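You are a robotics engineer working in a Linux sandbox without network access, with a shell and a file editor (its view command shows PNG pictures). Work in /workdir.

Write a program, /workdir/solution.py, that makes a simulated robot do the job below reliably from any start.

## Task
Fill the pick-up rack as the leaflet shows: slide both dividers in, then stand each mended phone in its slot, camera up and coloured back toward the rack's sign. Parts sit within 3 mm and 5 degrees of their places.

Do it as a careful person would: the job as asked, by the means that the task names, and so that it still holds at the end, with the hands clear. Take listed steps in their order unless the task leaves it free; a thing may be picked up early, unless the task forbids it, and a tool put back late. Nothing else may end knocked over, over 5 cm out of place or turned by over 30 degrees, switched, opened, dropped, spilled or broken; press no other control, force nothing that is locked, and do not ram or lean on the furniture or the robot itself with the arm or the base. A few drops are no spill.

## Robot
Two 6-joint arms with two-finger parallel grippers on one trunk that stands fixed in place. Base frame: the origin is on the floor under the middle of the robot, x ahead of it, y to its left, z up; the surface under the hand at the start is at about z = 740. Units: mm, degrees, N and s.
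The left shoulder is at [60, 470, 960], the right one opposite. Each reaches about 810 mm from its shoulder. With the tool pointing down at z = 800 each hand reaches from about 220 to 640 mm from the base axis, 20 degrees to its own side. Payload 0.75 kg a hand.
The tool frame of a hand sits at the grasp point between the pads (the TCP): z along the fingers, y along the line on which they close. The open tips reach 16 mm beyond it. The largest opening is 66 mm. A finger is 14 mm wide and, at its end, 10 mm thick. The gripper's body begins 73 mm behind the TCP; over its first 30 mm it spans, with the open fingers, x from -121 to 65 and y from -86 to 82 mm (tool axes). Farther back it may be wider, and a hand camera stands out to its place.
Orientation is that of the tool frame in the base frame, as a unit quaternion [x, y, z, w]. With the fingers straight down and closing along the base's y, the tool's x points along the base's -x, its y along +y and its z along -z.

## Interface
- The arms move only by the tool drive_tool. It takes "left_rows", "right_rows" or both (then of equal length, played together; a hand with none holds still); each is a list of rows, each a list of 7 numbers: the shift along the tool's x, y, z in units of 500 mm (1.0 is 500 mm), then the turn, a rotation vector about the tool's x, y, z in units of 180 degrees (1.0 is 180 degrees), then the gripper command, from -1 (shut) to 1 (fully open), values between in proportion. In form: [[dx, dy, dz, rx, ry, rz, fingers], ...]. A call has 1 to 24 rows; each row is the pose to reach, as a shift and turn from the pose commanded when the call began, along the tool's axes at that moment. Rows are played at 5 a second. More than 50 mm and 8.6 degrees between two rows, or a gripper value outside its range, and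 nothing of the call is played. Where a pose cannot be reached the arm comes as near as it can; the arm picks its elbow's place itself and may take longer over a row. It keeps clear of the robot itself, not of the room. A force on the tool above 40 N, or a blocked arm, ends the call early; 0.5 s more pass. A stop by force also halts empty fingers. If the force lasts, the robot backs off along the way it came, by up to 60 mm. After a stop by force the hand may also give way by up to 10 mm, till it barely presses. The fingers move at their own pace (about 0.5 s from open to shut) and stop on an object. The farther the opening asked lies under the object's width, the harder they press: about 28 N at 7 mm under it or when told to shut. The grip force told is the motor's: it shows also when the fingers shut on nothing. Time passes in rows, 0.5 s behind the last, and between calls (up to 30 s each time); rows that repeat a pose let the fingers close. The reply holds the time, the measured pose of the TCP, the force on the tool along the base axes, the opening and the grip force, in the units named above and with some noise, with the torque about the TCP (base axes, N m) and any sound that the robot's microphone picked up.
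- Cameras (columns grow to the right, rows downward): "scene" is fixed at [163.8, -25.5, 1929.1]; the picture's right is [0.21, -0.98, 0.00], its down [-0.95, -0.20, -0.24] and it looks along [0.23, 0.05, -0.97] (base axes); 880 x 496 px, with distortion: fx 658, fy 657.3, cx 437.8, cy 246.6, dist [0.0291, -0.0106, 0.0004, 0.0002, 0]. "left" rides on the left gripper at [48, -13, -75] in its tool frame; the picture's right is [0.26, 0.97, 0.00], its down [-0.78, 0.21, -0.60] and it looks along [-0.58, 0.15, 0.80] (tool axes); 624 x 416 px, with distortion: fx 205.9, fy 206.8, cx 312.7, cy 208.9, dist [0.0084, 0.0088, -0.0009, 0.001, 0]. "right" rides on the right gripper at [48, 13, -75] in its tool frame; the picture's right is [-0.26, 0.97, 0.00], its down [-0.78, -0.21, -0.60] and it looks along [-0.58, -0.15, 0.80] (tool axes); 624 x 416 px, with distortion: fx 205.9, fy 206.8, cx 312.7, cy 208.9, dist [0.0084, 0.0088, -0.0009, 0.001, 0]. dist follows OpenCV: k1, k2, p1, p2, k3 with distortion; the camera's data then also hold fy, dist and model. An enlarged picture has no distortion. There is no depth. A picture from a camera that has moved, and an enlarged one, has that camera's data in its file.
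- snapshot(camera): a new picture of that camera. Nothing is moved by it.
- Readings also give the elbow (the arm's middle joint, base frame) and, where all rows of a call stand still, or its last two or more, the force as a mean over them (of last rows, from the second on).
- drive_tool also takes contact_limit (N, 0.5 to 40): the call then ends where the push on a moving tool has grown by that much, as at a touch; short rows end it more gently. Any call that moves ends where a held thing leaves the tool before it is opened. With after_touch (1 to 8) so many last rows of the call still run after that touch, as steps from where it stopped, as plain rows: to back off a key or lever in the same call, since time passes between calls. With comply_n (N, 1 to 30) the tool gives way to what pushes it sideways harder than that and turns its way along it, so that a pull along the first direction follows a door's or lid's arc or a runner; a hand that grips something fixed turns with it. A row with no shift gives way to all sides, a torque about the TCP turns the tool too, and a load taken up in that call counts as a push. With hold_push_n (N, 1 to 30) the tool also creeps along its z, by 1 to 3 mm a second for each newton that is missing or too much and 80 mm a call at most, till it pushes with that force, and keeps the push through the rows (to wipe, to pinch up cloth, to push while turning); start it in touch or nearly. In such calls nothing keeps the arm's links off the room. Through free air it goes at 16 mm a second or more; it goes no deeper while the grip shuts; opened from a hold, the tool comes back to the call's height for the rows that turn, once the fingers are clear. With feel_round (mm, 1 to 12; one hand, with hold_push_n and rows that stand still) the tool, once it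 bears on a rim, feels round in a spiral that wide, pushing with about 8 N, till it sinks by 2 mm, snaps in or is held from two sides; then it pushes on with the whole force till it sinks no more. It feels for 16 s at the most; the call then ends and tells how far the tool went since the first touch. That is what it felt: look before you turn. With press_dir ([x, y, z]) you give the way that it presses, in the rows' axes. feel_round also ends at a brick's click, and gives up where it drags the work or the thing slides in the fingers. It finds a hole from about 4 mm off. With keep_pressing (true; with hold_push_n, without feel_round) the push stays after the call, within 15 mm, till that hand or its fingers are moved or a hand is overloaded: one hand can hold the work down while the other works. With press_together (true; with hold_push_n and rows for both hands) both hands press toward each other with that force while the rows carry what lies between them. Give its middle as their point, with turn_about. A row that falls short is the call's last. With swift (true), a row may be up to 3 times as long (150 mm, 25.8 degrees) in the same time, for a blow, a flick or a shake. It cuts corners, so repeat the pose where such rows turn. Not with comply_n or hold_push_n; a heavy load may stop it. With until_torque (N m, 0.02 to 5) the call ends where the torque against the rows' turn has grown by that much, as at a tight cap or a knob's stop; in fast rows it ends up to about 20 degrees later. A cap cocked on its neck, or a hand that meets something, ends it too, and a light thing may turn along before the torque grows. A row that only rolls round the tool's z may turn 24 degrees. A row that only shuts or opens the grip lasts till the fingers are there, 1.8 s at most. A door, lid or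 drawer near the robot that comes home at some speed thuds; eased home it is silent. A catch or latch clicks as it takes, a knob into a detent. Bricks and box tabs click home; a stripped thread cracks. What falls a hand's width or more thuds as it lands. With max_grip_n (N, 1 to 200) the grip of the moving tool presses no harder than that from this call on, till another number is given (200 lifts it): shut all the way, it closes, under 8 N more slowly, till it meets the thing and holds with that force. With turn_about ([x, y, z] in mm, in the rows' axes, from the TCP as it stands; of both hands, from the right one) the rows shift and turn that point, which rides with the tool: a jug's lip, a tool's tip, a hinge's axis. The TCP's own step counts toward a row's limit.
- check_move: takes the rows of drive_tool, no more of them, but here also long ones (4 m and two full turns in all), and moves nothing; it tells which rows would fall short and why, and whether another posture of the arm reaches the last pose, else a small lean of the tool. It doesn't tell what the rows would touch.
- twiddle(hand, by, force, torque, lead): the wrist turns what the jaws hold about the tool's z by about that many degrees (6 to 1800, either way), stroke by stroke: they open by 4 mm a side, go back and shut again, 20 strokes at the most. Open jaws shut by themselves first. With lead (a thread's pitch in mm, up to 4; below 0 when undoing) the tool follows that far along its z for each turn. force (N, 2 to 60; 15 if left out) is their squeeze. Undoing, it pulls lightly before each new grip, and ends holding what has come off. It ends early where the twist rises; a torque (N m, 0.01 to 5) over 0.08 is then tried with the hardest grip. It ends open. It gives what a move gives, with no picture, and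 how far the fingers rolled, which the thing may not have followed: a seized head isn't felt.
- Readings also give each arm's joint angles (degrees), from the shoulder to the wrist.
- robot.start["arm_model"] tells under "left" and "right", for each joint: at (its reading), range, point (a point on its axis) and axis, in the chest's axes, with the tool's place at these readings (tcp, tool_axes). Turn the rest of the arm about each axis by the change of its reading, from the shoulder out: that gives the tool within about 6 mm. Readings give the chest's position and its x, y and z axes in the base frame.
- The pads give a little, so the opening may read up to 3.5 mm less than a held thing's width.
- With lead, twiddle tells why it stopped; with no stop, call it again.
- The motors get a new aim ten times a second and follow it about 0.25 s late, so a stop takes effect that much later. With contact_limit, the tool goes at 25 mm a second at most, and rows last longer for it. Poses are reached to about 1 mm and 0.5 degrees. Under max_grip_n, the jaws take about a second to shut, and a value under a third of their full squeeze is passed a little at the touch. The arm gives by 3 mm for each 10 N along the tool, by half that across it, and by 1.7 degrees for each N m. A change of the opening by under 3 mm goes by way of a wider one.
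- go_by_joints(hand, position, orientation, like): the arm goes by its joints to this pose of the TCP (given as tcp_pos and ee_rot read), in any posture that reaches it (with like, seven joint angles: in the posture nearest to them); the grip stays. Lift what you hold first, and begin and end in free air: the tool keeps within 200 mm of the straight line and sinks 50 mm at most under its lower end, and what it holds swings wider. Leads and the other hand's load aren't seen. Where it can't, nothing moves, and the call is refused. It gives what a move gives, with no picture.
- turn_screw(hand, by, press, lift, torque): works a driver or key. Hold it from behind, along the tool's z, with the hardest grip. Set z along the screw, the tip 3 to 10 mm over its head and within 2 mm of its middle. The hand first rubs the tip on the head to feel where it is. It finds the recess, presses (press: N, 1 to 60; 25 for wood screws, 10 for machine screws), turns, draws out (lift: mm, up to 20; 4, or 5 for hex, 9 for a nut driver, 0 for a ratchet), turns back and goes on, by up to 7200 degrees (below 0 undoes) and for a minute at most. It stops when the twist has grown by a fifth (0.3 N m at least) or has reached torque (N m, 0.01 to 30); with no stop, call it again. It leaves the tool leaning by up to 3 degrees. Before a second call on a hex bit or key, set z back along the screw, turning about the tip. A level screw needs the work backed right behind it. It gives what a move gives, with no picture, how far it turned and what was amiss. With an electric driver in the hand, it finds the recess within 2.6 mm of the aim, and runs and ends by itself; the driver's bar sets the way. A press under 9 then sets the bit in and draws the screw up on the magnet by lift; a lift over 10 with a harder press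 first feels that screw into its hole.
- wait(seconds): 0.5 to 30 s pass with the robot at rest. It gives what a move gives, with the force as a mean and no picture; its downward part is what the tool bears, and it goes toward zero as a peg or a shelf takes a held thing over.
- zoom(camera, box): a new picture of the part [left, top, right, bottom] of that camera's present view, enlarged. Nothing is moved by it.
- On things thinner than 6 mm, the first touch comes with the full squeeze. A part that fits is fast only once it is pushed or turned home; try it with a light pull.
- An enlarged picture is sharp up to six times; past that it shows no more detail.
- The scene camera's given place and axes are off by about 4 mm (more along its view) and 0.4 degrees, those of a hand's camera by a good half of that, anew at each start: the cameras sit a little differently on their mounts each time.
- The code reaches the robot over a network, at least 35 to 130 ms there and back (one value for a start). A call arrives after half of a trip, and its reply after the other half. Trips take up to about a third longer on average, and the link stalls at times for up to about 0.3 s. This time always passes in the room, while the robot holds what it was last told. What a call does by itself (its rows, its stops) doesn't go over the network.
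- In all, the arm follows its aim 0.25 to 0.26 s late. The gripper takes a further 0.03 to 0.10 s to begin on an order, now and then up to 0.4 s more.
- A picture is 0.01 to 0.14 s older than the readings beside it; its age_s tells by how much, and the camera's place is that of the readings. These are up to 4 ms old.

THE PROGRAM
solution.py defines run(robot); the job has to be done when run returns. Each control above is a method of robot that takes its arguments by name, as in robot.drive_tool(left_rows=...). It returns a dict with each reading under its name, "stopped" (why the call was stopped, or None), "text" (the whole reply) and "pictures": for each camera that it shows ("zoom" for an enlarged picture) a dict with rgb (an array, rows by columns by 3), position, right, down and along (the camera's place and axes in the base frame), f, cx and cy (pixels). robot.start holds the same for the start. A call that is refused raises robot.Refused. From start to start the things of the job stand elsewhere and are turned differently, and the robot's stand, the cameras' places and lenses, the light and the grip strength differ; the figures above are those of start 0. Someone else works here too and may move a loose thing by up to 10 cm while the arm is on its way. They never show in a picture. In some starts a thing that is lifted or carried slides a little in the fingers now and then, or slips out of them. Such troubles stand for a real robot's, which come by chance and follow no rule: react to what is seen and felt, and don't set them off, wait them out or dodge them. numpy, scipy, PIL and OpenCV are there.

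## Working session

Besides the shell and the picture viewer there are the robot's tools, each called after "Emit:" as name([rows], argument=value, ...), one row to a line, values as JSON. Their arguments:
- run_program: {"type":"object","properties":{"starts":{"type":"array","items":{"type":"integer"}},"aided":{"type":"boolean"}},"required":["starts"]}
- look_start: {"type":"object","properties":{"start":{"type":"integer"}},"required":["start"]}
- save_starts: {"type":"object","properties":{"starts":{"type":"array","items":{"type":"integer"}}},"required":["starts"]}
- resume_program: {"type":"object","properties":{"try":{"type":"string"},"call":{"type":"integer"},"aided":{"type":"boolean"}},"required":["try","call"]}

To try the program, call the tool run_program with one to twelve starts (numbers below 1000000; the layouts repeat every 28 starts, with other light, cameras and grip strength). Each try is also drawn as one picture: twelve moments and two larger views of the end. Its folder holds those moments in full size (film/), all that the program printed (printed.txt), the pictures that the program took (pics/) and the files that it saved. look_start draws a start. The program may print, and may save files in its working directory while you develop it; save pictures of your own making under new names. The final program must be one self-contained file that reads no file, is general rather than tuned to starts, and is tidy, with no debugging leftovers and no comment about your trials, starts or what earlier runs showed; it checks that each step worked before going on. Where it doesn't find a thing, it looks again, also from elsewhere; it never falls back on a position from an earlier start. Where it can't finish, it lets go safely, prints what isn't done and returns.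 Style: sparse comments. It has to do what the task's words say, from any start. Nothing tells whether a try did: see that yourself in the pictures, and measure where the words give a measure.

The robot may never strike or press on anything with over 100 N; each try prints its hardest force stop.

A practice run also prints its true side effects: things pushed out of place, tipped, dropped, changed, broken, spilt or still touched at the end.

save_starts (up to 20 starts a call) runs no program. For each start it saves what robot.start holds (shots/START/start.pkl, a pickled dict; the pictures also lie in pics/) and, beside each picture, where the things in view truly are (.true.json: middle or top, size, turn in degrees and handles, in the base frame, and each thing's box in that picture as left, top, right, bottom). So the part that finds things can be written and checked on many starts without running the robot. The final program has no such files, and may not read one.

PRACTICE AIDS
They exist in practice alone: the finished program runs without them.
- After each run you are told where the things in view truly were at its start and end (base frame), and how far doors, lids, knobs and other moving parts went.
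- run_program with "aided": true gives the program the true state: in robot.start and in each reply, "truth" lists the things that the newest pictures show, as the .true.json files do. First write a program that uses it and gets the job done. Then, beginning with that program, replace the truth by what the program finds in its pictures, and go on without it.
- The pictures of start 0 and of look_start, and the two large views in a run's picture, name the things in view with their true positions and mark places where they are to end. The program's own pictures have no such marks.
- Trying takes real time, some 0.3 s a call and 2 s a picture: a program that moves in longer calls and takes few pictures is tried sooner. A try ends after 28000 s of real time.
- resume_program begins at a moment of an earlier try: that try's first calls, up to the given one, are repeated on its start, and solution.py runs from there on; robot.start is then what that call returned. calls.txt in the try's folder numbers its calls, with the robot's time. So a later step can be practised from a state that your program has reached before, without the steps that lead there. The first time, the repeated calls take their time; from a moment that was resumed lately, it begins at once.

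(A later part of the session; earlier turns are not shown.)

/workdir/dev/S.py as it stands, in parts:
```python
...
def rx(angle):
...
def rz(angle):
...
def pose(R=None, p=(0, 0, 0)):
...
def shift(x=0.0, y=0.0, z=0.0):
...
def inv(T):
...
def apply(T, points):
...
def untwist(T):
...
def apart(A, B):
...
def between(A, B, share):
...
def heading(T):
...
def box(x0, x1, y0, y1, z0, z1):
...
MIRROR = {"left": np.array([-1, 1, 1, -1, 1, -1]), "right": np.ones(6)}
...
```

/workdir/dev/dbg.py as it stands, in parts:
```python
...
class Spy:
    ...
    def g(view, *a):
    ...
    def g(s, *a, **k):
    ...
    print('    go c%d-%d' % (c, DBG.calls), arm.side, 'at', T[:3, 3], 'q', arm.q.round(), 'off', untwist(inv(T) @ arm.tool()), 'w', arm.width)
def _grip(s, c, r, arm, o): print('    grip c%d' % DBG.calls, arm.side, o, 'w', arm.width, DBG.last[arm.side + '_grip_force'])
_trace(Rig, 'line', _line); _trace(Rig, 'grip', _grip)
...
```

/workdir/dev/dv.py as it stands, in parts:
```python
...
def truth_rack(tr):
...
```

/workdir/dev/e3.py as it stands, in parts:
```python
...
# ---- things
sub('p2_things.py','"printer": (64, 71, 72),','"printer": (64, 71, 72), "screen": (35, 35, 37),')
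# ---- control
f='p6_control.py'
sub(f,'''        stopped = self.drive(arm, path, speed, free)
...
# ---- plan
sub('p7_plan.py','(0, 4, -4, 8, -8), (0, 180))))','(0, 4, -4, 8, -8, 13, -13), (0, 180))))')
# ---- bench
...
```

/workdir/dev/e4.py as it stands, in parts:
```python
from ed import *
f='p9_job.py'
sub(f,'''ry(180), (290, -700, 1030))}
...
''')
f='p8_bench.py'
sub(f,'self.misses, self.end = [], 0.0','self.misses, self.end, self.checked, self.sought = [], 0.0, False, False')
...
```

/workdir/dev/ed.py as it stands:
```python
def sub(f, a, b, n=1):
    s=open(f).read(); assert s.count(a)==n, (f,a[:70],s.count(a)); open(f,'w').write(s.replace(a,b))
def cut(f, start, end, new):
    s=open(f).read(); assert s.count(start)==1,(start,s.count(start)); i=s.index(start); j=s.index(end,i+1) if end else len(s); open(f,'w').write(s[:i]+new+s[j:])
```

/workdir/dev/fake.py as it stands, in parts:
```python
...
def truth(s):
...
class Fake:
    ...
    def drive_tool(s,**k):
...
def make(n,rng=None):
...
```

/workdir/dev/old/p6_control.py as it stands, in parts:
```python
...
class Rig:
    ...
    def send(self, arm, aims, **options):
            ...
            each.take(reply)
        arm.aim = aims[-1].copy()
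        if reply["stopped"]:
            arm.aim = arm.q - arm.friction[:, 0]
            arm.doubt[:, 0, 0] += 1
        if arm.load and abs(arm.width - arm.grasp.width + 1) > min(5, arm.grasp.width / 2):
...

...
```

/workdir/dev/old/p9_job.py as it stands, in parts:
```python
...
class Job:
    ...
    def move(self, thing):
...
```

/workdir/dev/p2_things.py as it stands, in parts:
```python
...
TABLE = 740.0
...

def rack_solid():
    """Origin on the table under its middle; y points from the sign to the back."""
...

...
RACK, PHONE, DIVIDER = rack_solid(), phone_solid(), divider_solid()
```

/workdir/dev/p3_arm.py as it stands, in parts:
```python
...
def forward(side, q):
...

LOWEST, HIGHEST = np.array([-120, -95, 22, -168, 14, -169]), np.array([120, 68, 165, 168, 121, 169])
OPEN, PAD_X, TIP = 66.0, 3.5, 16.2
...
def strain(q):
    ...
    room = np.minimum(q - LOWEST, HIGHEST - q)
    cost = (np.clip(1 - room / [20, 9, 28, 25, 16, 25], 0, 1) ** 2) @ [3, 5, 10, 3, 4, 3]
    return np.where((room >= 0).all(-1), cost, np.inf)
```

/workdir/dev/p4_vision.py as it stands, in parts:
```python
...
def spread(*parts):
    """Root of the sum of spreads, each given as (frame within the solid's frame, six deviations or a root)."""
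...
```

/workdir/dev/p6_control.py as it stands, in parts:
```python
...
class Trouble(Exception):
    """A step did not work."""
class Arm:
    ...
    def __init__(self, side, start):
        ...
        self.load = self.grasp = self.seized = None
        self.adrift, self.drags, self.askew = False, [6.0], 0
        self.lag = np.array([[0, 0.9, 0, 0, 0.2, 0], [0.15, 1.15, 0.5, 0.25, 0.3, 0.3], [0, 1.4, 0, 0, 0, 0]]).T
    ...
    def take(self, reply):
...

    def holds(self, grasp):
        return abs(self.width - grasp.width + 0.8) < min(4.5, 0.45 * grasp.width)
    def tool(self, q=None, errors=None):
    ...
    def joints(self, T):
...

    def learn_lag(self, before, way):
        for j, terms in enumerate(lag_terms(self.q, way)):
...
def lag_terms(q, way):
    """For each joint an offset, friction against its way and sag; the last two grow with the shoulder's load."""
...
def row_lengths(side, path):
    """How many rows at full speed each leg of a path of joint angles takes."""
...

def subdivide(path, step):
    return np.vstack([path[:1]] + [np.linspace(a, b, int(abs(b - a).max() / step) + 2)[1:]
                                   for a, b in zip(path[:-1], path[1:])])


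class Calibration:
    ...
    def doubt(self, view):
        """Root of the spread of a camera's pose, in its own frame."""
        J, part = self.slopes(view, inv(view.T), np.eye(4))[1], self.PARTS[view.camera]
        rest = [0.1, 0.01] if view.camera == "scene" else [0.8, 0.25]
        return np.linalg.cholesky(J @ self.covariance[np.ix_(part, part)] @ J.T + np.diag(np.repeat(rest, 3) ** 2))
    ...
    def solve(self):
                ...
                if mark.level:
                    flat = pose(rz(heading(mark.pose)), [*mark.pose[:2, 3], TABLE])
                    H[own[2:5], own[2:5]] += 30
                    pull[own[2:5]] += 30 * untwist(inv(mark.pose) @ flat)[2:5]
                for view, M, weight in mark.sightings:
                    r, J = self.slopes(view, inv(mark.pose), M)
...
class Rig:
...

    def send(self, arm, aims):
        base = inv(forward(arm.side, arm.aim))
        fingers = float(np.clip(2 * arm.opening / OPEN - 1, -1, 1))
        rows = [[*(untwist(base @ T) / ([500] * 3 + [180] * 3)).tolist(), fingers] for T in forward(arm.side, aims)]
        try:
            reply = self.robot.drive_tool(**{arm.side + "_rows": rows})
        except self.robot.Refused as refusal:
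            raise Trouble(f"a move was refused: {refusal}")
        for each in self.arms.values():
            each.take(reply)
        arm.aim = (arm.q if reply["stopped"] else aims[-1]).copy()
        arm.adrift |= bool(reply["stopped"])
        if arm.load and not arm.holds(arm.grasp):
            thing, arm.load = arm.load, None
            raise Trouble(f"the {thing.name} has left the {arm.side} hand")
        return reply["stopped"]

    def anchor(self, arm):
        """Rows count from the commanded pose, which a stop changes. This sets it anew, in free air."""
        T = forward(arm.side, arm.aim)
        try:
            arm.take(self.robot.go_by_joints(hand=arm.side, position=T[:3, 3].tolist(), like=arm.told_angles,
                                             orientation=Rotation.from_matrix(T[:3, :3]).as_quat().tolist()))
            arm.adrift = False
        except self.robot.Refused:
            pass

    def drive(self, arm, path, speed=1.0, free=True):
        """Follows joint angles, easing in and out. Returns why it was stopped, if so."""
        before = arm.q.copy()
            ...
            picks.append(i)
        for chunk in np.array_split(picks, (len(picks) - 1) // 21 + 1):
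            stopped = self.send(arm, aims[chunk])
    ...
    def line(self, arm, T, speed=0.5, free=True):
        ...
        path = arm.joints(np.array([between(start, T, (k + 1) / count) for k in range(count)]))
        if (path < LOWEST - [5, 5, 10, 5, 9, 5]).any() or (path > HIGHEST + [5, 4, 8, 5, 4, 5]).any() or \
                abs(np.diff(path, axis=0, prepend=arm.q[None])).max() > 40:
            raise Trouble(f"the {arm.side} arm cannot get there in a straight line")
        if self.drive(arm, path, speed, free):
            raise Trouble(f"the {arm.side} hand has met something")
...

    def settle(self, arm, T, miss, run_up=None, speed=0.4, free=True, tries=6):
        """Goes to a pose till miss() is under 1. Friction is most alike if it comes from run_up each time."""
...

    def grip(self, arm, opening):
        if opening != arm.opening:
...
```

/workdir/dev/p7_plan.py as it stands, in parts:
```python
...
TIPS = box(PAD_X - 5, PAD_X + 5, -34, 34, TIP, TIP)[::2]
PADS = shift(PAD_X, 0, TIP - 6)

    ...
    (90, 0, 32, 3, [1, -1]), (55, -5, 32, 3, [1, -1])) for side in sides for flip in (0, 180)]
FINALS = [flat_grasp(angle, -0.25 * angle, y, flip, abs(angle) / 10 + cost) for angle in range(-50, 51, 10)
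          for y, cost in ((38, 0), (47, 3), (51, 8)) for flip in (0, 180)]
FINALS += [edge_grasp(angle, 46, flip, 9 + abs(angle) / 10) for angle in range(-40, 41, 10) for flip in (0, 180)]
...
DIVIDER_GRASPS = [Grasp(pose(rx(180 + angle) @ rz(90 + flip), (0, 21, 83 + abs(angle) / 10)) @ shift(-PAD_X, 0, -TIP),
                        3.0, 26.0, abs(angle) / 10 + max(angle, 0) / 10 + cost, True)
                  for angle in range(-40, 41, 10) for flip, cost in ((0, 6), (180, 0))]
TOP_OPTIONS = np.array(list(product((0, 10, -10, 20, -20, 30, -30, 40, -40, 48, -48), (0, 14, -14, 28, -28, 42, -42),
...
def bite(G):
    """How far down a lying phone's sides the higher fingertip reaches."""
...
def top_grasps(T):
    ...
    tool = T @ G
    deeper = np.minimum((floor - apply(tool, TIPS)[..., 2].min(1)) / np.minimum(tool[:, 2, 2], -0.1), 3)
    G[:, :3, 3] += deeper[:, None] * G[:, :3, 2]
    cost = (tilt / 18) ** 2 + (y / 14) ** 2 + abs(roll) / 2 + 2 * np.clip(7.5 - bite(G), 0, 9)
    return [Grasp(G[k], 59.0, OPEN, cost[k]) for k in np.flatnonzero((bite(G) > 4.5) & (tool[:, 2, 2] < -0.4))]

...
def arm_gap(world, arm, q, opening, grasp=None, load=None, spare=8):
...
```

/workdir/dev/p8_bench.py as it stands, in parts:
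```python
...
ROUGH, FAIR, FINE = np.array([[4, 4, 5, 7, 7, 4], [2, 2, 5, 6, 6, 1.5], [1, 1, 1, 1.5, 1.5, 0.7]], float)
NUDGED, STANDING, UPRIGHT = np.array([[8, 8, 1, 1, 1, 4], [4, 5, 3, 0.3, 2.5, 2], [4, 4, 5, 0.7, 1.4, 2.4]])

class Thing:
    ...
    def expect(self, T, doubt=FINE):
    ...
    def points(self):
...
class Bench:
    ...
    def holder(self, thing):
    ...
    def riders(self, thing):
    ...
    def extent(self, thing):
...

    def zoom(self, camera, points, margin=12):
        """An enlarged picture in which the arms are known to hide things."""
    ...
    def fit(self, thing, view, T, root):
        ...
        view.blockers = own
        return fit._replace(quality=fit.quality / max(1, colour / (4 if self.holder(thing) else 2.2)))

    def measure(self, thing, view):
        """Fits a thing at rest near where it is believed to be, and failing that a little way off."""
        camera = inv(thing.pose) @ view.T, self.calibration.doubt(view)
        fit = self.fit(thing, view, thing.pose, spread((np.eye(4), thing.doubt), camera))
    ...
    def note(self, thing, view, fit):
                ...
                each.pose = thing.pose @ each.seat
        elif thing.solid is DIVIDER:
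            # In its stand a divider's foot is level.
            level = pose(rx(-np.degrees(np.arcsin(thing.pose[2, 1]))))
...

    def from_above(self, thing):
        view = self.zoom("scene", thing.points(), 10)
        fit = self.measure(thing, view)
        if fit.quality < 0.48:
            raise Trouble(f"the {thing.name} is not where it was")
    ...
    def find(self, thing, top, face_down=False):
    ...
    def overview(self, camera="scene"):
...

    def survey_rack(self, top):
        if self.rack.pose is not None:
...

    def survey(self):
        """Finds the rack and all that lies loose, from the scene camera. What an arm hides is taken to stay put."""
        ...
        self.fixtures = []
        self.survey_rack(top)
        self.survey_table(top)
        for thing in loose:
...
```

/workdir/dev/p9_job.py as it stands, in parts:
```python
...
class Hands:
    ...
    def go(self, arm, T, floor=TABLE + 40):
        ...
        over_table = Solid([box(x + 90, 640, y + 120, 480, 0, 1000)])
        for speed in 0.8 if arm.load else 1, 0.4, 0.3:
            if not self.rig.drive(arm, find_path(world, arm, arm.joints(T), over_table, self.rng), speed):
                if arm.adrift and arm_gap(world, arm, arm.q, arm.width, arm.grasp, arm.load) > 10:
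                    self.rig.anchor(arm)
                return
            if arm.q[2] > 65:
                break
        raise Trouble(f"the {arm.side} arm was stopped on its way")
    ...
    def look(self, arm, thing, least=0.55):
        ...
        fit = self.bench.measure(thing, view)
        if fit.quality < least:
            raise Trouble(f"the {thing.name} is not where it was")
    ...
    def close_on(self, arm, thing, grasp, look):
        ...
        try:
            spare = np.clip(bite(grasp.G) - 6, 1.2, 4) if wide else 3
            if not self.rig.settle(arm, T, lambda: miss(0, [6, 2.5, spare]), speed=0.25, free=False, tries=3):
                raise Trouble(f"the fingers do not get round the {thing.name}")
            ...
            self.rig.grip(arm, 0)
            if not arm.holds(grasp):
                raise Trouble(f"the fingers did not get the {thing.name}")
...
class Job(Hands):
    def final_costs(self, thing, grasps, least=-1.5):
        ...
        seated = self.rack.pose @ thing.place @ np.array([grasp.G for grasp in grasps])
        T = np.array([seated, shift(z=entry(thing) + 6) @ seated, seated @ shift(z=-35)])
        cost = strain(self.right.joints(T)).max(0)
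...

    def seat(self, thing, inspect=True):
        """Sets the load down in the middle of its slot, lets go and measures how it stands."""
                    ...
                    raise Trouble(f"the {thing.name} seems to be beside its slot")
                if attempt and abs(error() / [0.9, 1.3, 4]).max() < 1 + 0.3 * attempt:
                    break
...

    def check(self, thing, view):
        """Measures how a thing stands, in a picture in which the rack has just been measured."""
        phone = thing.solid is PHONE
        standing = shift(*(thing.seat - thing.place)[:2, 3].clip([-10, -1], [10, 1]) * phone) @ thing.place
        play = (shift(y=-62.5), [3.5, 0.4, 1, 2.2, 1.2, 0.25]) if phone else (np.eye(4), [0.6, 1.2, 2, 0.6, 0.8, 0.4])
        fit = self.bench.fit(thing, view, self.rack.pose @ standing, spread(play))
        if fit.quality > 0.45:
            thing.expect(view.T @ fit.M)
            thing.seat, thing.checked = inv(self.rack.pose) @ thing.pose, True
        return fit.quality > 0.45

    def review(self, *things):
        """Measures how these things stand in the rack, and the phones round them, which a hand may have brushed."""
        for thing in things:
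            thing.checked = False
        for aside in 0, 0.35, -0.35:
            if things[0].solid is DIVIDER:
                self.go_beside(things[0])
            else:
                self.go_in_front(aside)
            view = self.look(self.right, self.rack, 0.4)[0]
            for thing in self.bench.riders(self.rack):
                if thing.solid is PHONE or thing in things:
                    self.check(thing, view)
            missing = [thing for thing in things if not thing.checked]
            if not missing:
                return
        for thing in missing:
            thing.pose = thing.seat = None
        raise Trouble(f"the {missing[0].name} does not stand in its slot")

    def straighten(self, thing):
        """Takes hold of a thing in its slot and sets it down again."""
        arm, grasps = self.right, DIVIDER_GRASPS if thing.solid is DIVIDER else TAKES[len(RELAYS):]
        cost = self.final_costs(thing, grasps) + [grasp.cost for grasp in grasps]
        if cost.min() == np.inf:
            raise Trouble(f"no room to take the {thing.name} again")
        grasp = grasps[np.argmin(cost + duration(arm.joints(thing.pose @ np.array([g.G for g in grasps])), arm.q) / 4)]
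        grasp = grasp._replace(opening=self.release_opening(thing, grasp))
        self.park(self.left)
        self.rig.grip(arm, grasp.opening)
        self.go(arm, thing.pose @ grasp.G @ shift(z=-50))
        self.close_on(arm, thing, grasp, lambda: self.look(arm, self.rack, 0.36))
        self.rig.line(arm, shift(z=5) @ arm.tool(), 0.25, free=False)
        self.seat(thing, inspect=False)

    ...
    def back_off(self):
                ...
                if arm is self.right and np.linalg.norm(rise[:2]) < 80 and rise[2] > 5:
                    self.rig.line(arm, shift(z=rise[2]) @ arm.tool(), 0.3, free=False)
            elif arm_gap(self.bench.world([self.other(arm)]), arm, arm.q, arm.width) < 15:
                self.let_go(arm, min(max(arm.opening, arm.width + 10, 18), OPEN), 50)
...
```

```bash
cd /workdir/dev; python3 - <<'E'
from ed import *
# arm limits
sub('p3_arm.py',"np.array([-120, -95, 22, -168, 14, -169])","np.array([-120, -95, 42, -168, 14, -169])")
sub('p3_arm.py',"room / [20, 9, 28, 25, 16, 25]","room / [20, 9, 24, 25, 16, 25]")
# control
sub('p6_control.py','''    def learn_lag(self, before, way):''','''    def at_ease(self):
        """A command that holds the arm where it is, without pushing against friction or what it touches."""
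        neutral = self.q - (self.lag * lag_terms(self.q, np.zeros(6))).sum(1)
        return neutral + np.clip(self.aim - neutral, -0.3 * self.lag[:, 1], 0.3 * self.lag[:, 1])

    def learn_lag(self, before, way):''')
sub('p6_control.py','''def subdivide(path, step):
    return np.vstack([path[:1]] + [np.linspace(a, b, int(abs(b - a).max() / step) + 2)[1:]
                                   for a, b in zip(path[:-1], path[1:])])
''','''def split_legs(path, extra):
    return np.vstack([path[:1]] + [np.linspace(a, b, int(n) + 2)[1:] for a, b, n in zip(path, path[1:], extra)])


def subdivide(path, step):
    return split_legs(path, abs(np.diff(path, axis=0)).max(1) / step)
''')
sub('p6_control.py','''                    flat = pose(rz(heading(mark.pose)), [*mark.pose[:2, 3], TABLE])
                    H[own[2:5], own[2:5]] += 30
                    pull[own[2:5]] += 30 * untwist(inv(mark.pose) @ flat)[2:5]
''','''                    H[own[2:5], own[2:5]] += 30
                    pull[own[2:5]] += 30 * untwist(inv(mark.pose) @ levelled(mark.pose))[2:5]
''')
sub('p6_control.py',"else [0.8, 0.25]","else [1.0, 0.4]")
cut('p6_control.py','''    def send(self, arm, aims):''','''        for each in self.arms.values():''','''    def send(self, arm, aims):
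        """Plays commands as rows. Returns why it was stopped, if so."""
        path = np.vstack([arm.aim, aims])
        aims = split_legs(path, row_lengths(arm.side, path) / 1.03)[1:]
        for chunk in np.array_split(aims, (len(aims) - 1) // 22 + 1):
            if self.play(arm, chunk):
                return True
        return False

    def play(self, arm, aims):
        base = inv(forward(arm.side, arm.aim))
        fingers = float(np.clip(2 * arm.opening / OPEN - 1, -1, 1))
        rows = [[*(untwist(base @ T) / ([500] * 3 + [180] * 3)).tolist(), fingers] for T in forward(arm.side, aims)]
        try:
            reply = self.robot.drive_tool(**{arm.side + "_rows": rows})
        except self.robot.Refused as refusal:
            raise Trouble(f"a move was refused: {refusal}")
''')
sub('p6_control.py','''        """Plays commands as rows. Returns why it was stopped, if so."""
        path = np.vstack([arm.aim, aims])
        aims = split_legs(path, row_lengths(arm.side, path) / 1.03)[1:]
        for chunk in np.array_split(aims, (len(aims) - 1) // 22 + 1):
            if self.play(arm, chunk):
                return True
        return False
''','''        """Plays commands as rows; True if they were stopped."""
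        path = np.vstack([arm.aim, aims])
        aims = split_legs(path, row_lengths(arm.side, path) / 1.03)[1:]
        return any(self.play(arm, chunk) for chunk in np.array_split(aims, (len(aims) - 1) // 22 + 1))
''')
sub('p6_control.py','''"""Follows joint angles, easing in and out. Returns why it was stopped, if so."""''','''"""Follows joint angles, easing in and out; True if it was stopped."""''')
cut('p6_control.py','''        for chunk in np.array_split(picks,''','''    def settle(self, arm''','''        stopped = self.send(arm, aims[picks])
        if free and not arm.adrift:
            arm.learn_lag(before, way)
        return stopped

    def line(self, arm, T, speed=0.5, free=True):
        """A straight move; free says that nothing is touched on the way."""
        for attempt in range(3):
            start = arm.tool()
            count = int(max(np.divide(apart(start, T), (5, 2)))) + 1
            path = arm.joints(np.array([between(start, T, (k + 1) / count) for k in range(count)]))
            if (path < LOWEST - [5, 5, 20, 5, 9, 5]).any() or (path > HIGHEST + [5, 4, 8, 5, 4, 5]).any() or \\
                    abs(np.diff(path, axis=0, prepend=arm.q[None])).max() > 40:
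                raise Trouble(f"the {arm.side} arm cannot get there in a straight line")
            if not self.drive(arm, path, speed / (1 + attempt), free):
                break
            if attempt == 2 or not arm.stretched():
                raise Trouble(f"the {arm.side} hand has met something")
        if free and start[2, 3] - T[2, 3] > 8:
            arm.drags = arm.drags[-5:] + [arm.upward_force]

''')
cut('p6_control.py','''    def grip(self, arm, opening):''','''    def zoom(self, camera''','''    def grip(self, arm, opening, ease=False):
        if opening != arm.opening:
            arm.opening = opening
            for _ in range(3):
                if not self.send(arm, np.array([arm.at_ease() if ease else arm.aim] * 2)):
                    break

''')
sub('p6_control.py','''    def holds(self, grasp):''','''    def stretched(self):
        """With the elbow nearly straight, the joints' friction alone can read as a force that stops a move."""
        return self.q[2] < 65

    def holds(self, grasp):''')
sub('p2_things.py','''def rack_solid():''','''def levelled(T):
    """The pose on the table that is nearest to this pose of the rack."""
    return pose(rz(heading(T)), [*apply(T, [0, 0, 50])[:2], TABLE])


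def rack_solid():''')
# grasps
sub('p7_plan.py',"PADS = shift","SOLES = box(-6, PAD_X + 5, -40, 40, TIP, TIP)[::2]\nPADS = shift")
sub('p7_plan.py',"(floor - apply(tool, TIPS)","(floor - apply(tool, SOLES)")
sub('p7_plan.py',"(bite(G) > 4.5)","(bite(G) > 3.8)")
# bench
sub('p8_bench.py',"NUDGED, STANDING, UPRIGHT =","AT_REST = np.array([1, 1, 0.3, 0.05, 0.05, 0.4])\nNUDGED, STANDING, UPRIGHT =")
cut('p8_bench.py','''        camera = inv(thing.pose) @ view.T, self.calibration.doubt(view)''','''        elif thing.solid is DIVIDER:
            # In its''','''        T = levelled(thing.pose) if thing is self.rack else thing.pose
        doubts = (np.eye(4), thing.doubt), (inv(T) @ view.T, self.calibration.doubt(view))
        fit = self.fit(thing, view, T, spread(*doubts))
        if fit.quality < (0.62 if thing is self.rack else 0.72):
            nudged = NUDGED * ([1, 1, 0, 0, 0, 1] if thing is self.rack else 1)
            wider = self.fit(thing, view, T, spread(*doubts, (np.eye(4), nudged)))
            if wider.quality > max(fit.quality + 0.07, 0.6):
                return wider
        return fit

    def note(self, thing, view, fit):
        thing.pose = view.T @ fit.M
        if thing is self.rack or thing.seat is not None:
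            self.rack.expect(thing.pose if thing is self.rack else thing.pose @ inv(thing.seat), AT_REST)
            for each in self.riders(self.rack):
                each.pose = self.rack.pose @ each.seat
''')
sub('p8_bench.py','''    def from_above(self, thing):
        view = self.zoom("scene", thing.points(), 10)
        fit = self.measure(thing, view)
        if fit.quality < 0.48:''','''    def from_above(self, thing, least=0.48):
        view = self.zoom("scene", self.extent(thing), 10)
        fit = self.measure(thing, view)
        if fit.quality < least:''')
sub('p8_bench.py',"colour / (4 if self.holder(thing) else 2.2)","colour / (4 if self.holder(thing) or thing.seat is not None else 2.2)")
# job
sub('p9_job.py',"            if arm.q[2] > 65:\n","            if not arm.stretched():\n")
cut('p9_job.py','''        try:
            spare = np.clip(bite''','''            if not arm.holds(grasp):''','''        try:
            # A first short step shows whether a fingertip has come down on top of it.
            for back in [clear - 15] * int(clear > 22) + [0]:
                self.rig.settle(arm, T @ shift(z=-back), lambda: miss(back, [6, 2.5, 4 if back else 2]), None,
                                0.25, False, 2)
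                if miss(back, [10, 5, np.clip(bite(grasp.G) - 2.8, 2, 5) if wide else 5]) > 1:
                    raise Trouble(f"the fingers do not get round the {thing.name}")
            G = inv(thing.pose) @ arm.tool()
            self.rig.grip(arm, 0, ease=True)
''')
sub('p9_job.py',"T = np.array([seated, shift(z=entry(thing) + 6) @ seated, seated @ shift(z=-35)])","T = np.array([shift(z=z) @ seated for z in (0, entry(thing), entry(thing) + 25)] + [seated @ shift(z=-35)])")
cut('p9_job.py','''    def seat(self, thing, inspect=True):''','''                if attempt and abs(error()''','''    def seat(self, thing, by_sight=True):
        """Sets the load down in the middle of its slot, lets go and measures how it stands."""
        arm, phone = self.right, thing.solid is PHONE

        def error():
            return self.foot_error(thing, self.over(thing, (0, 0, 0))).mean(0)

        for attempt in range(4 if phone else 1):
            if phone:
                if by_sight:
                    self.inspect_load(arm, free=False)
                    self.look(arm, self.rack, 0.36)
                    if (abs(error()[:2]) > [14, 7]).any():
                        raise Trouble(f"the {thing.name} seems to be beside its slot")
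''')
cut('p9_job.py','''    def check(self, thing, view):''','''    def straighten(self, thing):''','''    def check(self, thing, view):
        """Measures how a thing stands, in a picture in which the rack has just been measured."""
        home = self.rack.pose @ thing.place
        if thing.solid is DIVIDER:
            fit = self.bench.fit(thing, view, home, np.diag([0.6, 1.2, 2, 0.6, 0.8, 0.4]))
        else:
            # A phone either stands upright or has tipped over against one wall of its slot.
            foot = home @ shift(np.clip((thing.seat - thing.place)[0, 3], -10, 10), -62.5)
            fit, *tipped = (self.bench.fit(thing, view, foot @ pose(rx(lean), (0, 0, -0.3 * lean)) @ shift(y=62.5),
                                           spread((shift(y=-62.5), [3.5, 0.3, 1.2, 0.2 + abs(lean) / 5, 0.6, 0.2])))
                            for lean in (0, 5, -5))
            fit = max([fit] + [f for f in tipped if f.quality > fit.quality + 0.08], key=lambda f: f.quality)
        if fit.quality > 0.55:
            thing.expect(view.T @ fit.M)
            thing.seat, thing.checked = inv(self.rack.pose) @ thing.pose, True
        return fit.quality > 0.55

    def rack_views(self, thing):
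        """Pictures in which the rack has been measured, the best for this thing first."""
        if thing.solid is PHONE:
            for arm in self.arms:
                self.park(arm)
            view = self.bench.survey_rack()
            if view:
                yield view
        for aside in 0, 0.35, -0.35:
            if thing.solid is DIVIDER:
                self.go_beside(thing)
            else:
                self.go_in_front(aside)
            yield self.look(self.right, self.rack, 0.45)[0]

    def review(self, thing):
        """Measures how a thing stands in the rack, and from above also the phones that a hand may have brushed."""
        thing.checked = False
        for view in self.rack_views(thing):
            for other in self.bench.riders(self.rack):
                if other is thing or other.solid is PHONE and view.camera == "scene":
                    self.check(other, view)
            if thing.checked:
                return
        thing.pose = thing.seat = None
        raise Trouble(f"the {thing.name} does not stand in its slot")

''')
sub('p9_job.py','''        """Takes hold of a thing in its slot and sets it down again."""''','''        """Takes hold of a thing in its slot, shifts it by what it was seen to be off and sets it down again."""''')
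sub('p9_job.py','''        self.close_on(arm, thing, grasp, lambda: self.look(arm, self.rack, 0.36))''','''        self.close_on(arm, thing, grasp, lambda: self.look(arm, thing, 0.45))''')
sub('p9_job.py',"self.seat(thing, inspect=False)","self.seat(thing, by_sight=False)")
sub('p9_job.py','''                    self.rig.line(arm, shift(z=rise[2]) @ arm.tool(), 0.3, free=False)
''','''                    self.rig.line(arm, shift(z=rise[2]) @ arm.tool(), 0.3, free=False)
''')
cut('p8_bench.py','''    def survey_rack(self, top):''','''    def survey(self):''','''    def survey_rack(self):
        """Measures the rack from above, where it was or wherever it is now. Returns the picture, if it is seen."""
        for search in False, True:
            if self.find(self.rack, self.overview()) if search else self.rack.pose is not None:
                view = self.zoom("scene", self.extent(self.rack), 10)
                fit = self.measure(self.rack, view)
                if fit.quality > 0.55:
                    self.note(self.rack, view, fit)
                    return view
        return None

''')
sub('p8_bench.py',"        self.survey_rack(top)\n","        self.survey_rack()\n")
sub('p8_bench.py','''    def from_above(self, thing, least=0.48):''','''    def from_above(self, thing):''')
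sub('p8_bench.py',"if fit.quality < least:","if fit.quality < 0.48:")
sub('dbg.py',"def _grip(s, c, r, arm, o):","def _grip(s, c, r, arm, o, **k):")
E
sh mk.sh; cat fake.py t17.py
```

```text
"""Kinematic stand-in: perfect arms, perfect looks."""
from dv import *
import S, json, glob, pickle
def truth(s):
    T={}
    for f in sorted(glob.glob(f'/workdir/shots/{s}/pics/*.true.json')):
        for t in json.load(open(f))['things']: T[t['name'],tuple(t.get('centre',()))]=t
    return list(T.values())
class Fake:
    class Refused(Exception): pass
    def __init__(s,n):
        s.start=pickle.load(open(f'/workdir/shots/{n}/start.pkl','rb')); s.state={k:v for k,v in s.start.items() if k!='pictures'}; s.state['stopped']=None; s.rows=0; s.calls=0
        s.T={h:pose(Rotation.from_quat(s.start[h+'_ee_rot']).as_matrix(),s.start[h+'_tcp_pos']) for h in SIDES}
    def drive_tool(s,**k):
        for h in SIDES:
            rows=k.get(h+'_rows')
            if rows:
                R=np.array(rows)[:,:6]*([500]*3+[180]*3); P=[np.eye(4)]+[twist(r) for r in R]
                assert len(rows)<=24
                for a,b in zip(P,P[1:]):
                    d=apart(a,b); assert d[0]<50 and d[1]<8.6,d
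                s.T[h]=s.T[h]@P[-1]; s.rows+=len(rows); s.calls+=1
                s.state[h+'_tcp_pos']=s.T[h][:3,3]; s.state[h+'_ee_rot']=Rotation.from_matrix(s.T[h][:3,:3]).as_quat()
                s.state[h+'_joint angles']=np.insert(inverse(h,s.T[h])*MIRROR[h],2,0)
                s.state[h+'_gripper_width']=max((rows[-1][6]+1)*33,s.held.get(h,0) if rows[-1][6]<-0.9 else 0)
        return s.state
    held={}
def make(n,rng=None):
    r=Fake(n); j=Job(r); b=j.bench; tr=truth(n)
    for a in j.arms: a.lag[:]=0; a.learn_lag=lambda *x:None
    b.rack.expect(truth_rack(tr))
    for t in b.phones:
        try: P,tilt=truth_phone(tr,t.colour)
        except IndexError: continue
        if tilt>1:
            e=[x for x in tr if x['name']==t.colour+' mended phone'][0]; dz=e['foot_top_z'][1]-e['foot_top_z'][0]-8
            P=P@pose(rx(tilt) if abs(dz-125*np.sin(np.radians(tilt)))<abs(dz-59*np.sin(np.radians(tilt))) else ry(tilt))
        t.expect(P)
    D=[pose(rz(t['yaw']),[*t['centre'][:2],744]) for t in tr if t['name']=='rack divider']
    for t,T,x in zip(b.dividers,D,(-GROOVE_X,GROOVE_X)): t.expect(T); t.place=shift(x,0,GROOVE_FLOOR)
    v=View(r.start['pictures']['scene']); v.image*=TopView(v).white_balance(); top=TopView(v)
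    b.survey_table(top); b.survey_printer(top)
    j.look=lambda *a,**k:(None,SimpleNamespace(M=None)); S.camera_end=lambda *a:2; j.inspect_load=lambda *a,**k:None; j.go_beside=lambda t:None; b.note=lambda *a:None; j.view_divider=lambda t:None; j.review=lambda t:(j.go_in_front(0),setattr(t,"seat",t.place),setattr(t,"checked",True),t.expect(b.rack.pose@t.place))
    co=j.close_on
    def close_on(arm,thing,grasp,look): r.held[arm.side]=grasp.width; co(arm,thing,grasp,look)
    j.close_on=close_on
    return j,r
from fake import *
import sys,builtins
S.print=lambda *a,**k:None
for n in map(int,sys.argv[1:]):
    j,r=make(n); t0=time.time(); out=[]
    for a in j.arms: j.park(a,860)
    ho=j.hand_over; cnt=[0]
    def h(*a): cnt[0]+=1; return ho(*a)
    j.hand_over=h
    for t in [t for g in [j.bench.dividers]+j.bench.rows for t in sorted(g,key=j.reach,reverse=True)]:
        if t.pose is None: out.append('?'); continue
        cnt[0]=0
        try: j.place(t); out.append(str(cnt[0])+'E'*(j.right.grasp.width>20))
        except Trouble as e:
            import traceback; fr=traceback.extract_tb(e.__traceback__)
            out.append('[%s: %s @%s]'%(t.name,e,'>'.join(f.name for f in fr[1:] if f.name not in('h',))))
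            for a in j.arms: a.load=None; a.q=a.aim=a.joints(PARK[a.side]); r.T[a.side]=PARK[a.side]; r.state[a.side+'_joint angles']=np.insert(a.q*MIRROR[a.side],2,0); r.state[a.side+'_tcp_pos']=PARK[a.side][:3,3]; r.state[a.side+'_ee_rot']=Rotation.from_matrix(PARK[a.side][:3,:3]).as_quat()
            t.expect(j.rack.pose@t.place); t.seat=t.place
    print(n,' '.join(out),'rows',r.rows,'calls',r.calls,'cpu',round(time.time()-t0),flush=True)
```

```bash
cd /workdir/dev; ls ../shots | tr '\n' ' '; cat > t60.py <<'E'
from fake import *
for n in range(14):
    tr=truth(n); R=truth_rack(tr); D=[(t['centre'][:2],t['yaw']) for t in tr if t['name']=='rack divider']
    P=np.array([t['centre'][:2] for t in tr if 'mended' in t['name']])
    print(n,R[:2,3],round(heading(R)),D,'phones x',P[:,0].min(),P[:,0].max(),'y',P[:,1].min(),P[:,1].max())
E
python3 t60.py; (OMP_NUM_THREADS=1 python3 t17.py 0 2 4 6 8 10 12 > a.txt 2>&1 &  OMP_NUM_THREADS=1 python3 t17.py 1 3 5 7 9 11 13 > b.txt 2>&1; wait); cat a.txt b.txt
```

```text
0 1 10 11 12 13 2 3 4 5 6 7 8 9 0 [ 576. -218.] 83 [([350.0, -47.0], -76.0), ([360.0, -85.0], -76.0)] phones x 295.0 679.0 y 7.0 369.0
1 [ 518. -257.] -64 [([318.0, -81.0], -59.0), ([338.0, -115.0], -59.0)] phones x 359.0 615.0 y -30.0 329.0
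2 [ 407. -388.] -33 [([338.0, -192.0], -93.0), ([336.0, -232.0], -93.0)] phones x 332.0 682.0 y -375.0 227.0
3 [ 512. -281.] 171 [([332.0, -85.0], -113.0), ([317.0, -122.0], -113.0)] phones x 333.0 582.0 y -115.0 413.0
4 [ 542. -399.] 24 [([408.0, -107.0], -113.0), ([392.0, -144.0], -113.0)] phones x 321.0 708.0 y -305.0 247.0
5 [ 471. -333.] -56 [([351.0, -79.0], -115.0), ([334.0, -116.0], -115.0)] phones x 330.0 514.0 y -86.0 287.0
6 [ 593. -415.] -92 [([380.0, -166.0], -86.0), ([384.0, -206.0], -86.0)] phones x 317.0 640.0 y -462.0 174.0
7 [ 530. -202.] -5 [([333.0, -33.0], -102.0), ([325.0, -72.0], -102.0)] phones x 352.0 617.0 y -54.0 328.0
8 [ 591. -259.] 59 [([370.0, -54.0], -88.0), ([372.0, -94.0], -88.0)] phones x 338.0 563.0 y -241.0 343.0
9 [ 391. -397.] -41 [([352.0, -160.0], -78.0), ([361.0, -199.0], -78.0)] phones x 362.0 618.0 y -423.0 197.0
10 [ 494. -357.] -24 [([346.0, -165.0], -105.0), ([335.0, -203.0], -105.0)] phones x 315.0 620.0 y -159.0 282.0
11 [ 561. -438.] -16 [([386.0, -198.0], -83.0), ([391.0, -237.0], -83.0)] phones x 379.0 649.0 y -234.0 224.0
12 [ 385. -297.] 177 [([379.0, -95.0], -90.0), ([379.0, -135.0], -90.0)] phones x 336.0 639.0 y -363.0 276.0
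13 [ 439. -276.] 0 [([336.0, -131.0], -105.0), ([326.0, -170.0], -105.0)] phones x 359.0 627.0 y -153.0 279.0
0 0 0 1 1 1 1E 1 1 [purple phone: no way to take the purple phone to its place @place>pick>choose_grasp] 1 1 rows 2221 calls 521 cpu 18
2 0 0 1 1 1 1 1 3 2 2 1 rows 2323 calls 365 cpu 26
4 0 0 2 1E 1 1 1 2 2 1 1 rows 2428 calls 414 cpu 33
6 0 0 1E 1E 2E 2 1 3 1 1 2 rows 2233 calls 402 cpu 24
8 [right divider: no way to take the right divider to its place @place>pick>choose_grasp] 0 1 1 1 1 1 1 2 1 2 rows 2231 calls 322 cpu 22
10 0 0 1 1 1 1 1 1 [purple phone: no clear way for the right arm @place>insert>go>find_path] 1 1 rows 2021 calls 320 cpu 26
12 0 0 1 1 1 2 1 1 1 1 2 rows 2163 calls 341 cpu 16
1 0 0 1 1 1E 1 1 1 2 1 1 rows 1960 calls 319 cpu 16
3 0 0 1 1 1 1 1 1 1 1 2 rows 2148 calls 332 cpu 15
5 0 0 1 1 1 1 1 1 2 1 1 rows 2060 calls 330 cpu 27
7 0 0 1 1 1 1 1 1 2 1 1 rows 2144 calls 335 cpu 23
9 0 0 1 1E 1 1 1 2 2 1 1 rows 2180 calls 351 cpu 29
11 0 0 1 3 1 3 1 2 2 2 1 rows 2760 calls 431 cpu 27
13 0 0 1 1 1 1 1 2 2 1 1 rows 2322 calls 364 cpu 26
```

```bash
cd /workdir/dev; cat > t61.py <<'E'
from replay import *
import glob
for d in sorted(glob.glob('/workdir/runs/01[67]_*')):
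    try: log=pickle.load(open(d+'/log.pkl','rb'))
    except Exception: continue
    rows=[];st=[]
    for e in log:
        if 'reply' in e:
            h='left' if 'left_rows' in e['args'] else 'right'; r=e['reply']; q=np.delete(r[h+'_joint angles'],2)*MIRROR[h]
            rows.append((q[2],np.linalg.norm(r[h+'_wrist_force'][:2]),h=='right'))
            if r['stopped']: st.append(int(q[2]))
    R=np.array(rows); out=''
    for a,b in (20,36),(36,42),(42,48),(48,55),(55,65),(65,80),(80,110):
        k=(R[:,0]>=a)&(R[:,0]<b); out+=' | %d-%d n%d %s'%(a,b,k.sum(),'%.0f'%np.percentile(R[k,1],95) if k.any() else '-')
    print(d[-11:],out,'stops',st)
E
python3 t61.py; grep -h "MOVED" /workdir/runs/01[4-7]_*/dbg.txt | python3 -c "
import sys,re,numpy as np
for l in sys.stdin:
    a,b=[np.array(eval(x)) for x in re.findall(r'\[.*?\]',l)]
    if np.linalg.norm(a-b)>20 and abs(a[2]-b[2])<12 and a[2]<800: print(l.strip())
" | head -20
```

```text
/016_start1  | 20-36 n0 - | 36-42 n21 35 | 42-48 n22 34 | 48-55 n35 30 | 55-65 n26 26 | 65-80 n48 22 | 80-110 n62 17 stops [108, 40, 42, 40, 39, 40, 43, 41, 41, 42, 41, 42, 41]
016_start10  | 20-36 n0 - | 36-42 n1 3 | 42-48 n11 31 | 48-55 n34 30 | 55-65 n28 30 | 65-80 n53 22 | 80-110 n176 18 stops []
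/016_start5  | 20-36 n0 - | 36-42 n0 - | 42-48 n2 29 | 48-55 n15 28 | 55-65 n23 26 | 65-80 n78 24 | 80-110 n233 19 stops []
/016_start9  | 20-36 n0 - | 36-42 n0 - | 42-48 n6 29 | 48-55 n10 28 | 55-65 n13 28 | 65-80 n13 25 | 80-110 n133 19 stops []
/017_start0  | 20-36 n5 33 | 36-42 n2 32 | 42-48 n3 32 | 48-55 n2 32 | 55-65 n3 24 | 65-80 n2 20 | 80-110 n6 16 stops [32]
/017_start1  | 20-36 n1 2 | 36-42 n13 35 | 42-48 n41 34 | 48-55 n132 30 | 55-65 n178 26 | 65-80 n242 22 | 80-110 n316 18 stops [53, 74, 76]
017_start10  | 20-36 n0 - | 36-42 n1 9 | 42-48 n15 31 | 48-55 n41 30 | 55-65 n75 29 | 65-80 n81 23 | 80-110 n233 18 stops []
/017_start2  | 20-36 n0 - | 36-42 n0 - | 42-48 n0 - | 48-55 n0 - | 55-65 n4 25 | 65-80 n4 23 | 80-110 n15 16 stops []
/017_start5  | 20-36 n0 - | 36-42 n0 - | 42-48 n2 29 | 48-55 n21 32 | 55-65 n29 25 | 65-80 n90 23 | 80-110 n356 19 stops []
/017_start9  | 20-36 n0 - | 36-42 n6 31 | 42-48 n13 31 | 48-55 n27 28 | 55-65 n28 27 | 65-80 n46 24 | 80-110 n176 20 stops [53]
MOVED c433 pick-up rack [521.0, -256.0, 790.0] -63.0 -> [482.0, -194.0, 788.0] -56.0 tilt 0
MOVED c647 pick-up rack [494.0, -357.0, 788.0] -24.0 -> [502.0, -214.0, 788.0] -34.0 tilt 0
MOVED c703 pick-up rack [502.0, -214.0, 788.0] -34.0 -> [581.0, -168.0, 790.0] -79.0 tilt 1
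MOVED c593 pick-up rack [474.0, -331.0, 788.0] -56.0 -> [464.0, -277.0, 788.0] -66.0 tilt 0
MOVED c441 divider stand [357.0, -181.0, 752.0] -78.0 -> [347.0, -156.0, 752.0] -70.0 tilt 0
```

```bash
cd /workdir/dev; python3 - <<'E'
from ed import *
sub('p3_arm.py',"np.array([-120, -95, 42, -168, 14, -169])","np.array([-120, -95, 24, -168, 14, -169])")
sub('p3_arm.py','''    cost = (np.clip(1 - room / [20, 9, 24, 25, 16, 25], 0, 1) ** 2) @ [3, 5, 10, 3, 4, 3]''','''    cost = (np.clip(1 - room / [20, 9, 36, 25, 16, 25], 0, 1) ** 2) @ [3, 5, 50, 3, 4, 3]''')
sub('p6_control.py',"LOWEST - [5, 5, 20, 5, 9, 5]","LOWEST - [5, 5, 10, 5, 9, 5]")
sub('p6_control.py',"        self.adrift, self.drags, self.askew = False, [6.0], 0","        self.drags, self.askew = [6.0], 0")
cut('p6_control.py','''        arm.aim = (arm.q if reply["stopped"]''','''        if arm.load and not arm.holds''','''        arm.aim = aims[-1].copy()
        if reply["stopped"]:
            self.anchor(arm)
''')
cut('p6_control.py','''    def anchor(self, arm):''','''    def drive(self, arm''','''    def anchor(self, arm):
        """Rows count from the commanded pose, which a stop changes. This sets it anew, where the arm is."""
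        arm.aim = arm.at_ease(0)
        T = forward(arm.side, arm.aim)
        try:
            arm.take(self.robot.go_by_joints(hand=arm.side, position=T[:3, 3].tolist(), like=arm.told_angles,
                                             orientation=Rotation.from_matrix(T[:3, :3]).as_quat().tolist()))
        except self.robot.Refused:
            arm.aim = arm.q.copy()

''')
sub('p6_control.py',"def at_ease(self):","def at_ease(self, share):")
sub('p6_control.py',"-0.3 * self.lag[:, 1], 0.3 * self.lag[:, 1])","-share * self.lag[:, 1], share * self.lag[:, 1])")
sub('p6_control.py',"arm.at_ease() if ease","arm.at_ease(0.3) if ease")
sub('p6_control.py',"if free and not arm.adrift:","if free and not stopped:")
sub('p6_control.py',"for attempt in range(3):\n            start = arm.tool()","for attempt in range(5):\n            start = arm.tool()")
sub('p6_control.py',"if attempt == 2 or not arm.stretched():","if attempt == 4 or not arm.stretched():")
sub('p6_control.py',"speed / (1 + attempt), free)","speed, free)")
sub('p6_control.py',"return self.q[2] < 65","return self.q[2] < 56")
sub('p9_job.py','''                if arm.adrift and arm_gap(world, arm, arm.q, arm.width, arm.grasp, arm.load) > 10:
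                    self.rig.anchor(arm)
''','')
sub('p9_job.py',"for speed in 0.8 if arm.load else 1, 0.4, 0.3:","for speed in 0.8 if arm.load else 1, 0.5, 0.4, 0.3, 0.3:")
sub('p7_plan.py',"for angle in range(-50, 51, 10)\n","for angle in range(-70, 71, 10)\n")
sub('p7_plan.py',"for angle in range(-40, 41, 10) for flip, cost in","for angle in range(-60, 61, 10) for flip, cost in")
E
sh mk.sh; cat > t62.py <<'E'
from fake import *
import sys
j,r=make(0); b=j.bench; b.fixtures=[]
R0=[truth_rack(truth(n)) for n in range(14)]
for n in map(int,sys.argv[1:]):
  for dh in (0,45,90,135,180,225,270,315)[:1 if n<14 else 8]:
    for t in b.things: t.pose=t.seat=None
    b.rack.expect(R0[n%14]@pose(rz(dh))); out=''
    for t in [t for g in [b.dividers]+b.rows for t in sorted(g,key=j.reach,reverse=True)]:
        G=DIVIDER_GRASPS if t.solid is DIVIDER else FINALS
        c=j.final_costs(t,G)+[g.cost for g in G]; k=c.argmin(); g=G[k]
        q=j.right.joints(b.rack.pose@t.place@g.G); ang=np.degrees(np.arccos(-(t.place@g.G)[2,2]))
        out+=' %s'%('X' if c[k]==np.inf else '%.0f:%.0f%s/%.0f'%(c[k],ang,'E'*(g.width>20),q[2]) if c[k]>9 else '.')
        t.seat=t.place; t.expect(b.rack.pose@t.place)
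    print(n,round(heading(b.rack.pose)),out,flush=True)
E
python3 t62.py 0 1 2 3 4 5 6 7 8 9 10 11 12 13 14 20 22
```

```text
0 83  . . . . . 27:30/52 . . 69:40/43 21:30/54 .
1 -64  . . . 9:40/57 11:20E/82 . . . . . .
2 -33  . . . . . . . . . . .
3 171  . . . . . . . . . . .
4 24  . . . . . . . . . . .
5 -56  . . . . . . . . . . .
6 -92  . . 12:30E/77 11:20E/71 11:20E/73 . . . . . .
7 -5  . . . . . 9:30/70 . . . . .
8 59  . . . . . 17:30/57 . . 38:40/59 . .
9 -41  . . . . . . . . . . .
10 -24  . . . . . . . . . . .
11 -16  . . . . . . . . . . .
12 177  . . . . . . . . . . .
13 0  . . . . . . . . . . .
14 83  . . . . . 27:30/52 . . 69:40/43 21:30/54 .
14 128  . . . . . 25:20E/63 18:10E/62 14:10E/64 56:20E/50 40:20E/62 49:10E/45
14 173  . . . . . 19:30/56 . . 37:40/60 . .
14 -142  X . . . . 16:30/58 . . 11:30/63 . .
14 -97  . . . . . 13:40E/69 . . . . .
14 -52  . . 13:40E/73 13:30E/70 13:30E/75 12:30E/76 11:20E/73 11:20E/77 . . .
14 -7  11:50/61 . . . . 19:30/56 . . 9:30/67 . .
14 38  X . . . . 16:30/58 . . 19:30/55 . .
20 -92  . . 12:30E/77 11:20E/71 11:20E/73 . . . . . .
20 -47  . . . . . 9:20/61 . . . . .
20 -2  28:60/45 . . . . 9:30/74 . . . . .
20 43  . . . . . 9:20/61 . . 11:30/63 . .
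20 88  . . . . . . . . 24:10E/55 17:10E/60 15:10E/62
20 133  . . . . . 9:20/61 . . 16:30/57 . .
20 178  37:50/43 . . . . 9:30/74 . . 9:30/72 . .
20 -137  . . . . . 9:20/61 . . . . .
22 59  . . . . . 17:30/57 . . 38:40/59 . .
22 104  . . . . . 23:20E/67 18:10E/60 15:10E/62 47:20E/55 X 61:10E/43
22 149  . . . . . 22:30/54 . . 53:40/49 13:30/59 .
22 -166  X . . . . 14:30/60 . . 15:30/58 . .
22 -121  10:40/63 . . . . 17:30/57 . . 9:30/69 . .
22 -76  . 10:20/72 13:30E/64 13:30E/72 13:30E/74 11:20E/67 11:20E/74 11:20E/76 . . .
22 -31  . . . . . 13:40E/65 . . . . .
22 14  X . . . . 14:30/60 . . 11:30/63 . .
```

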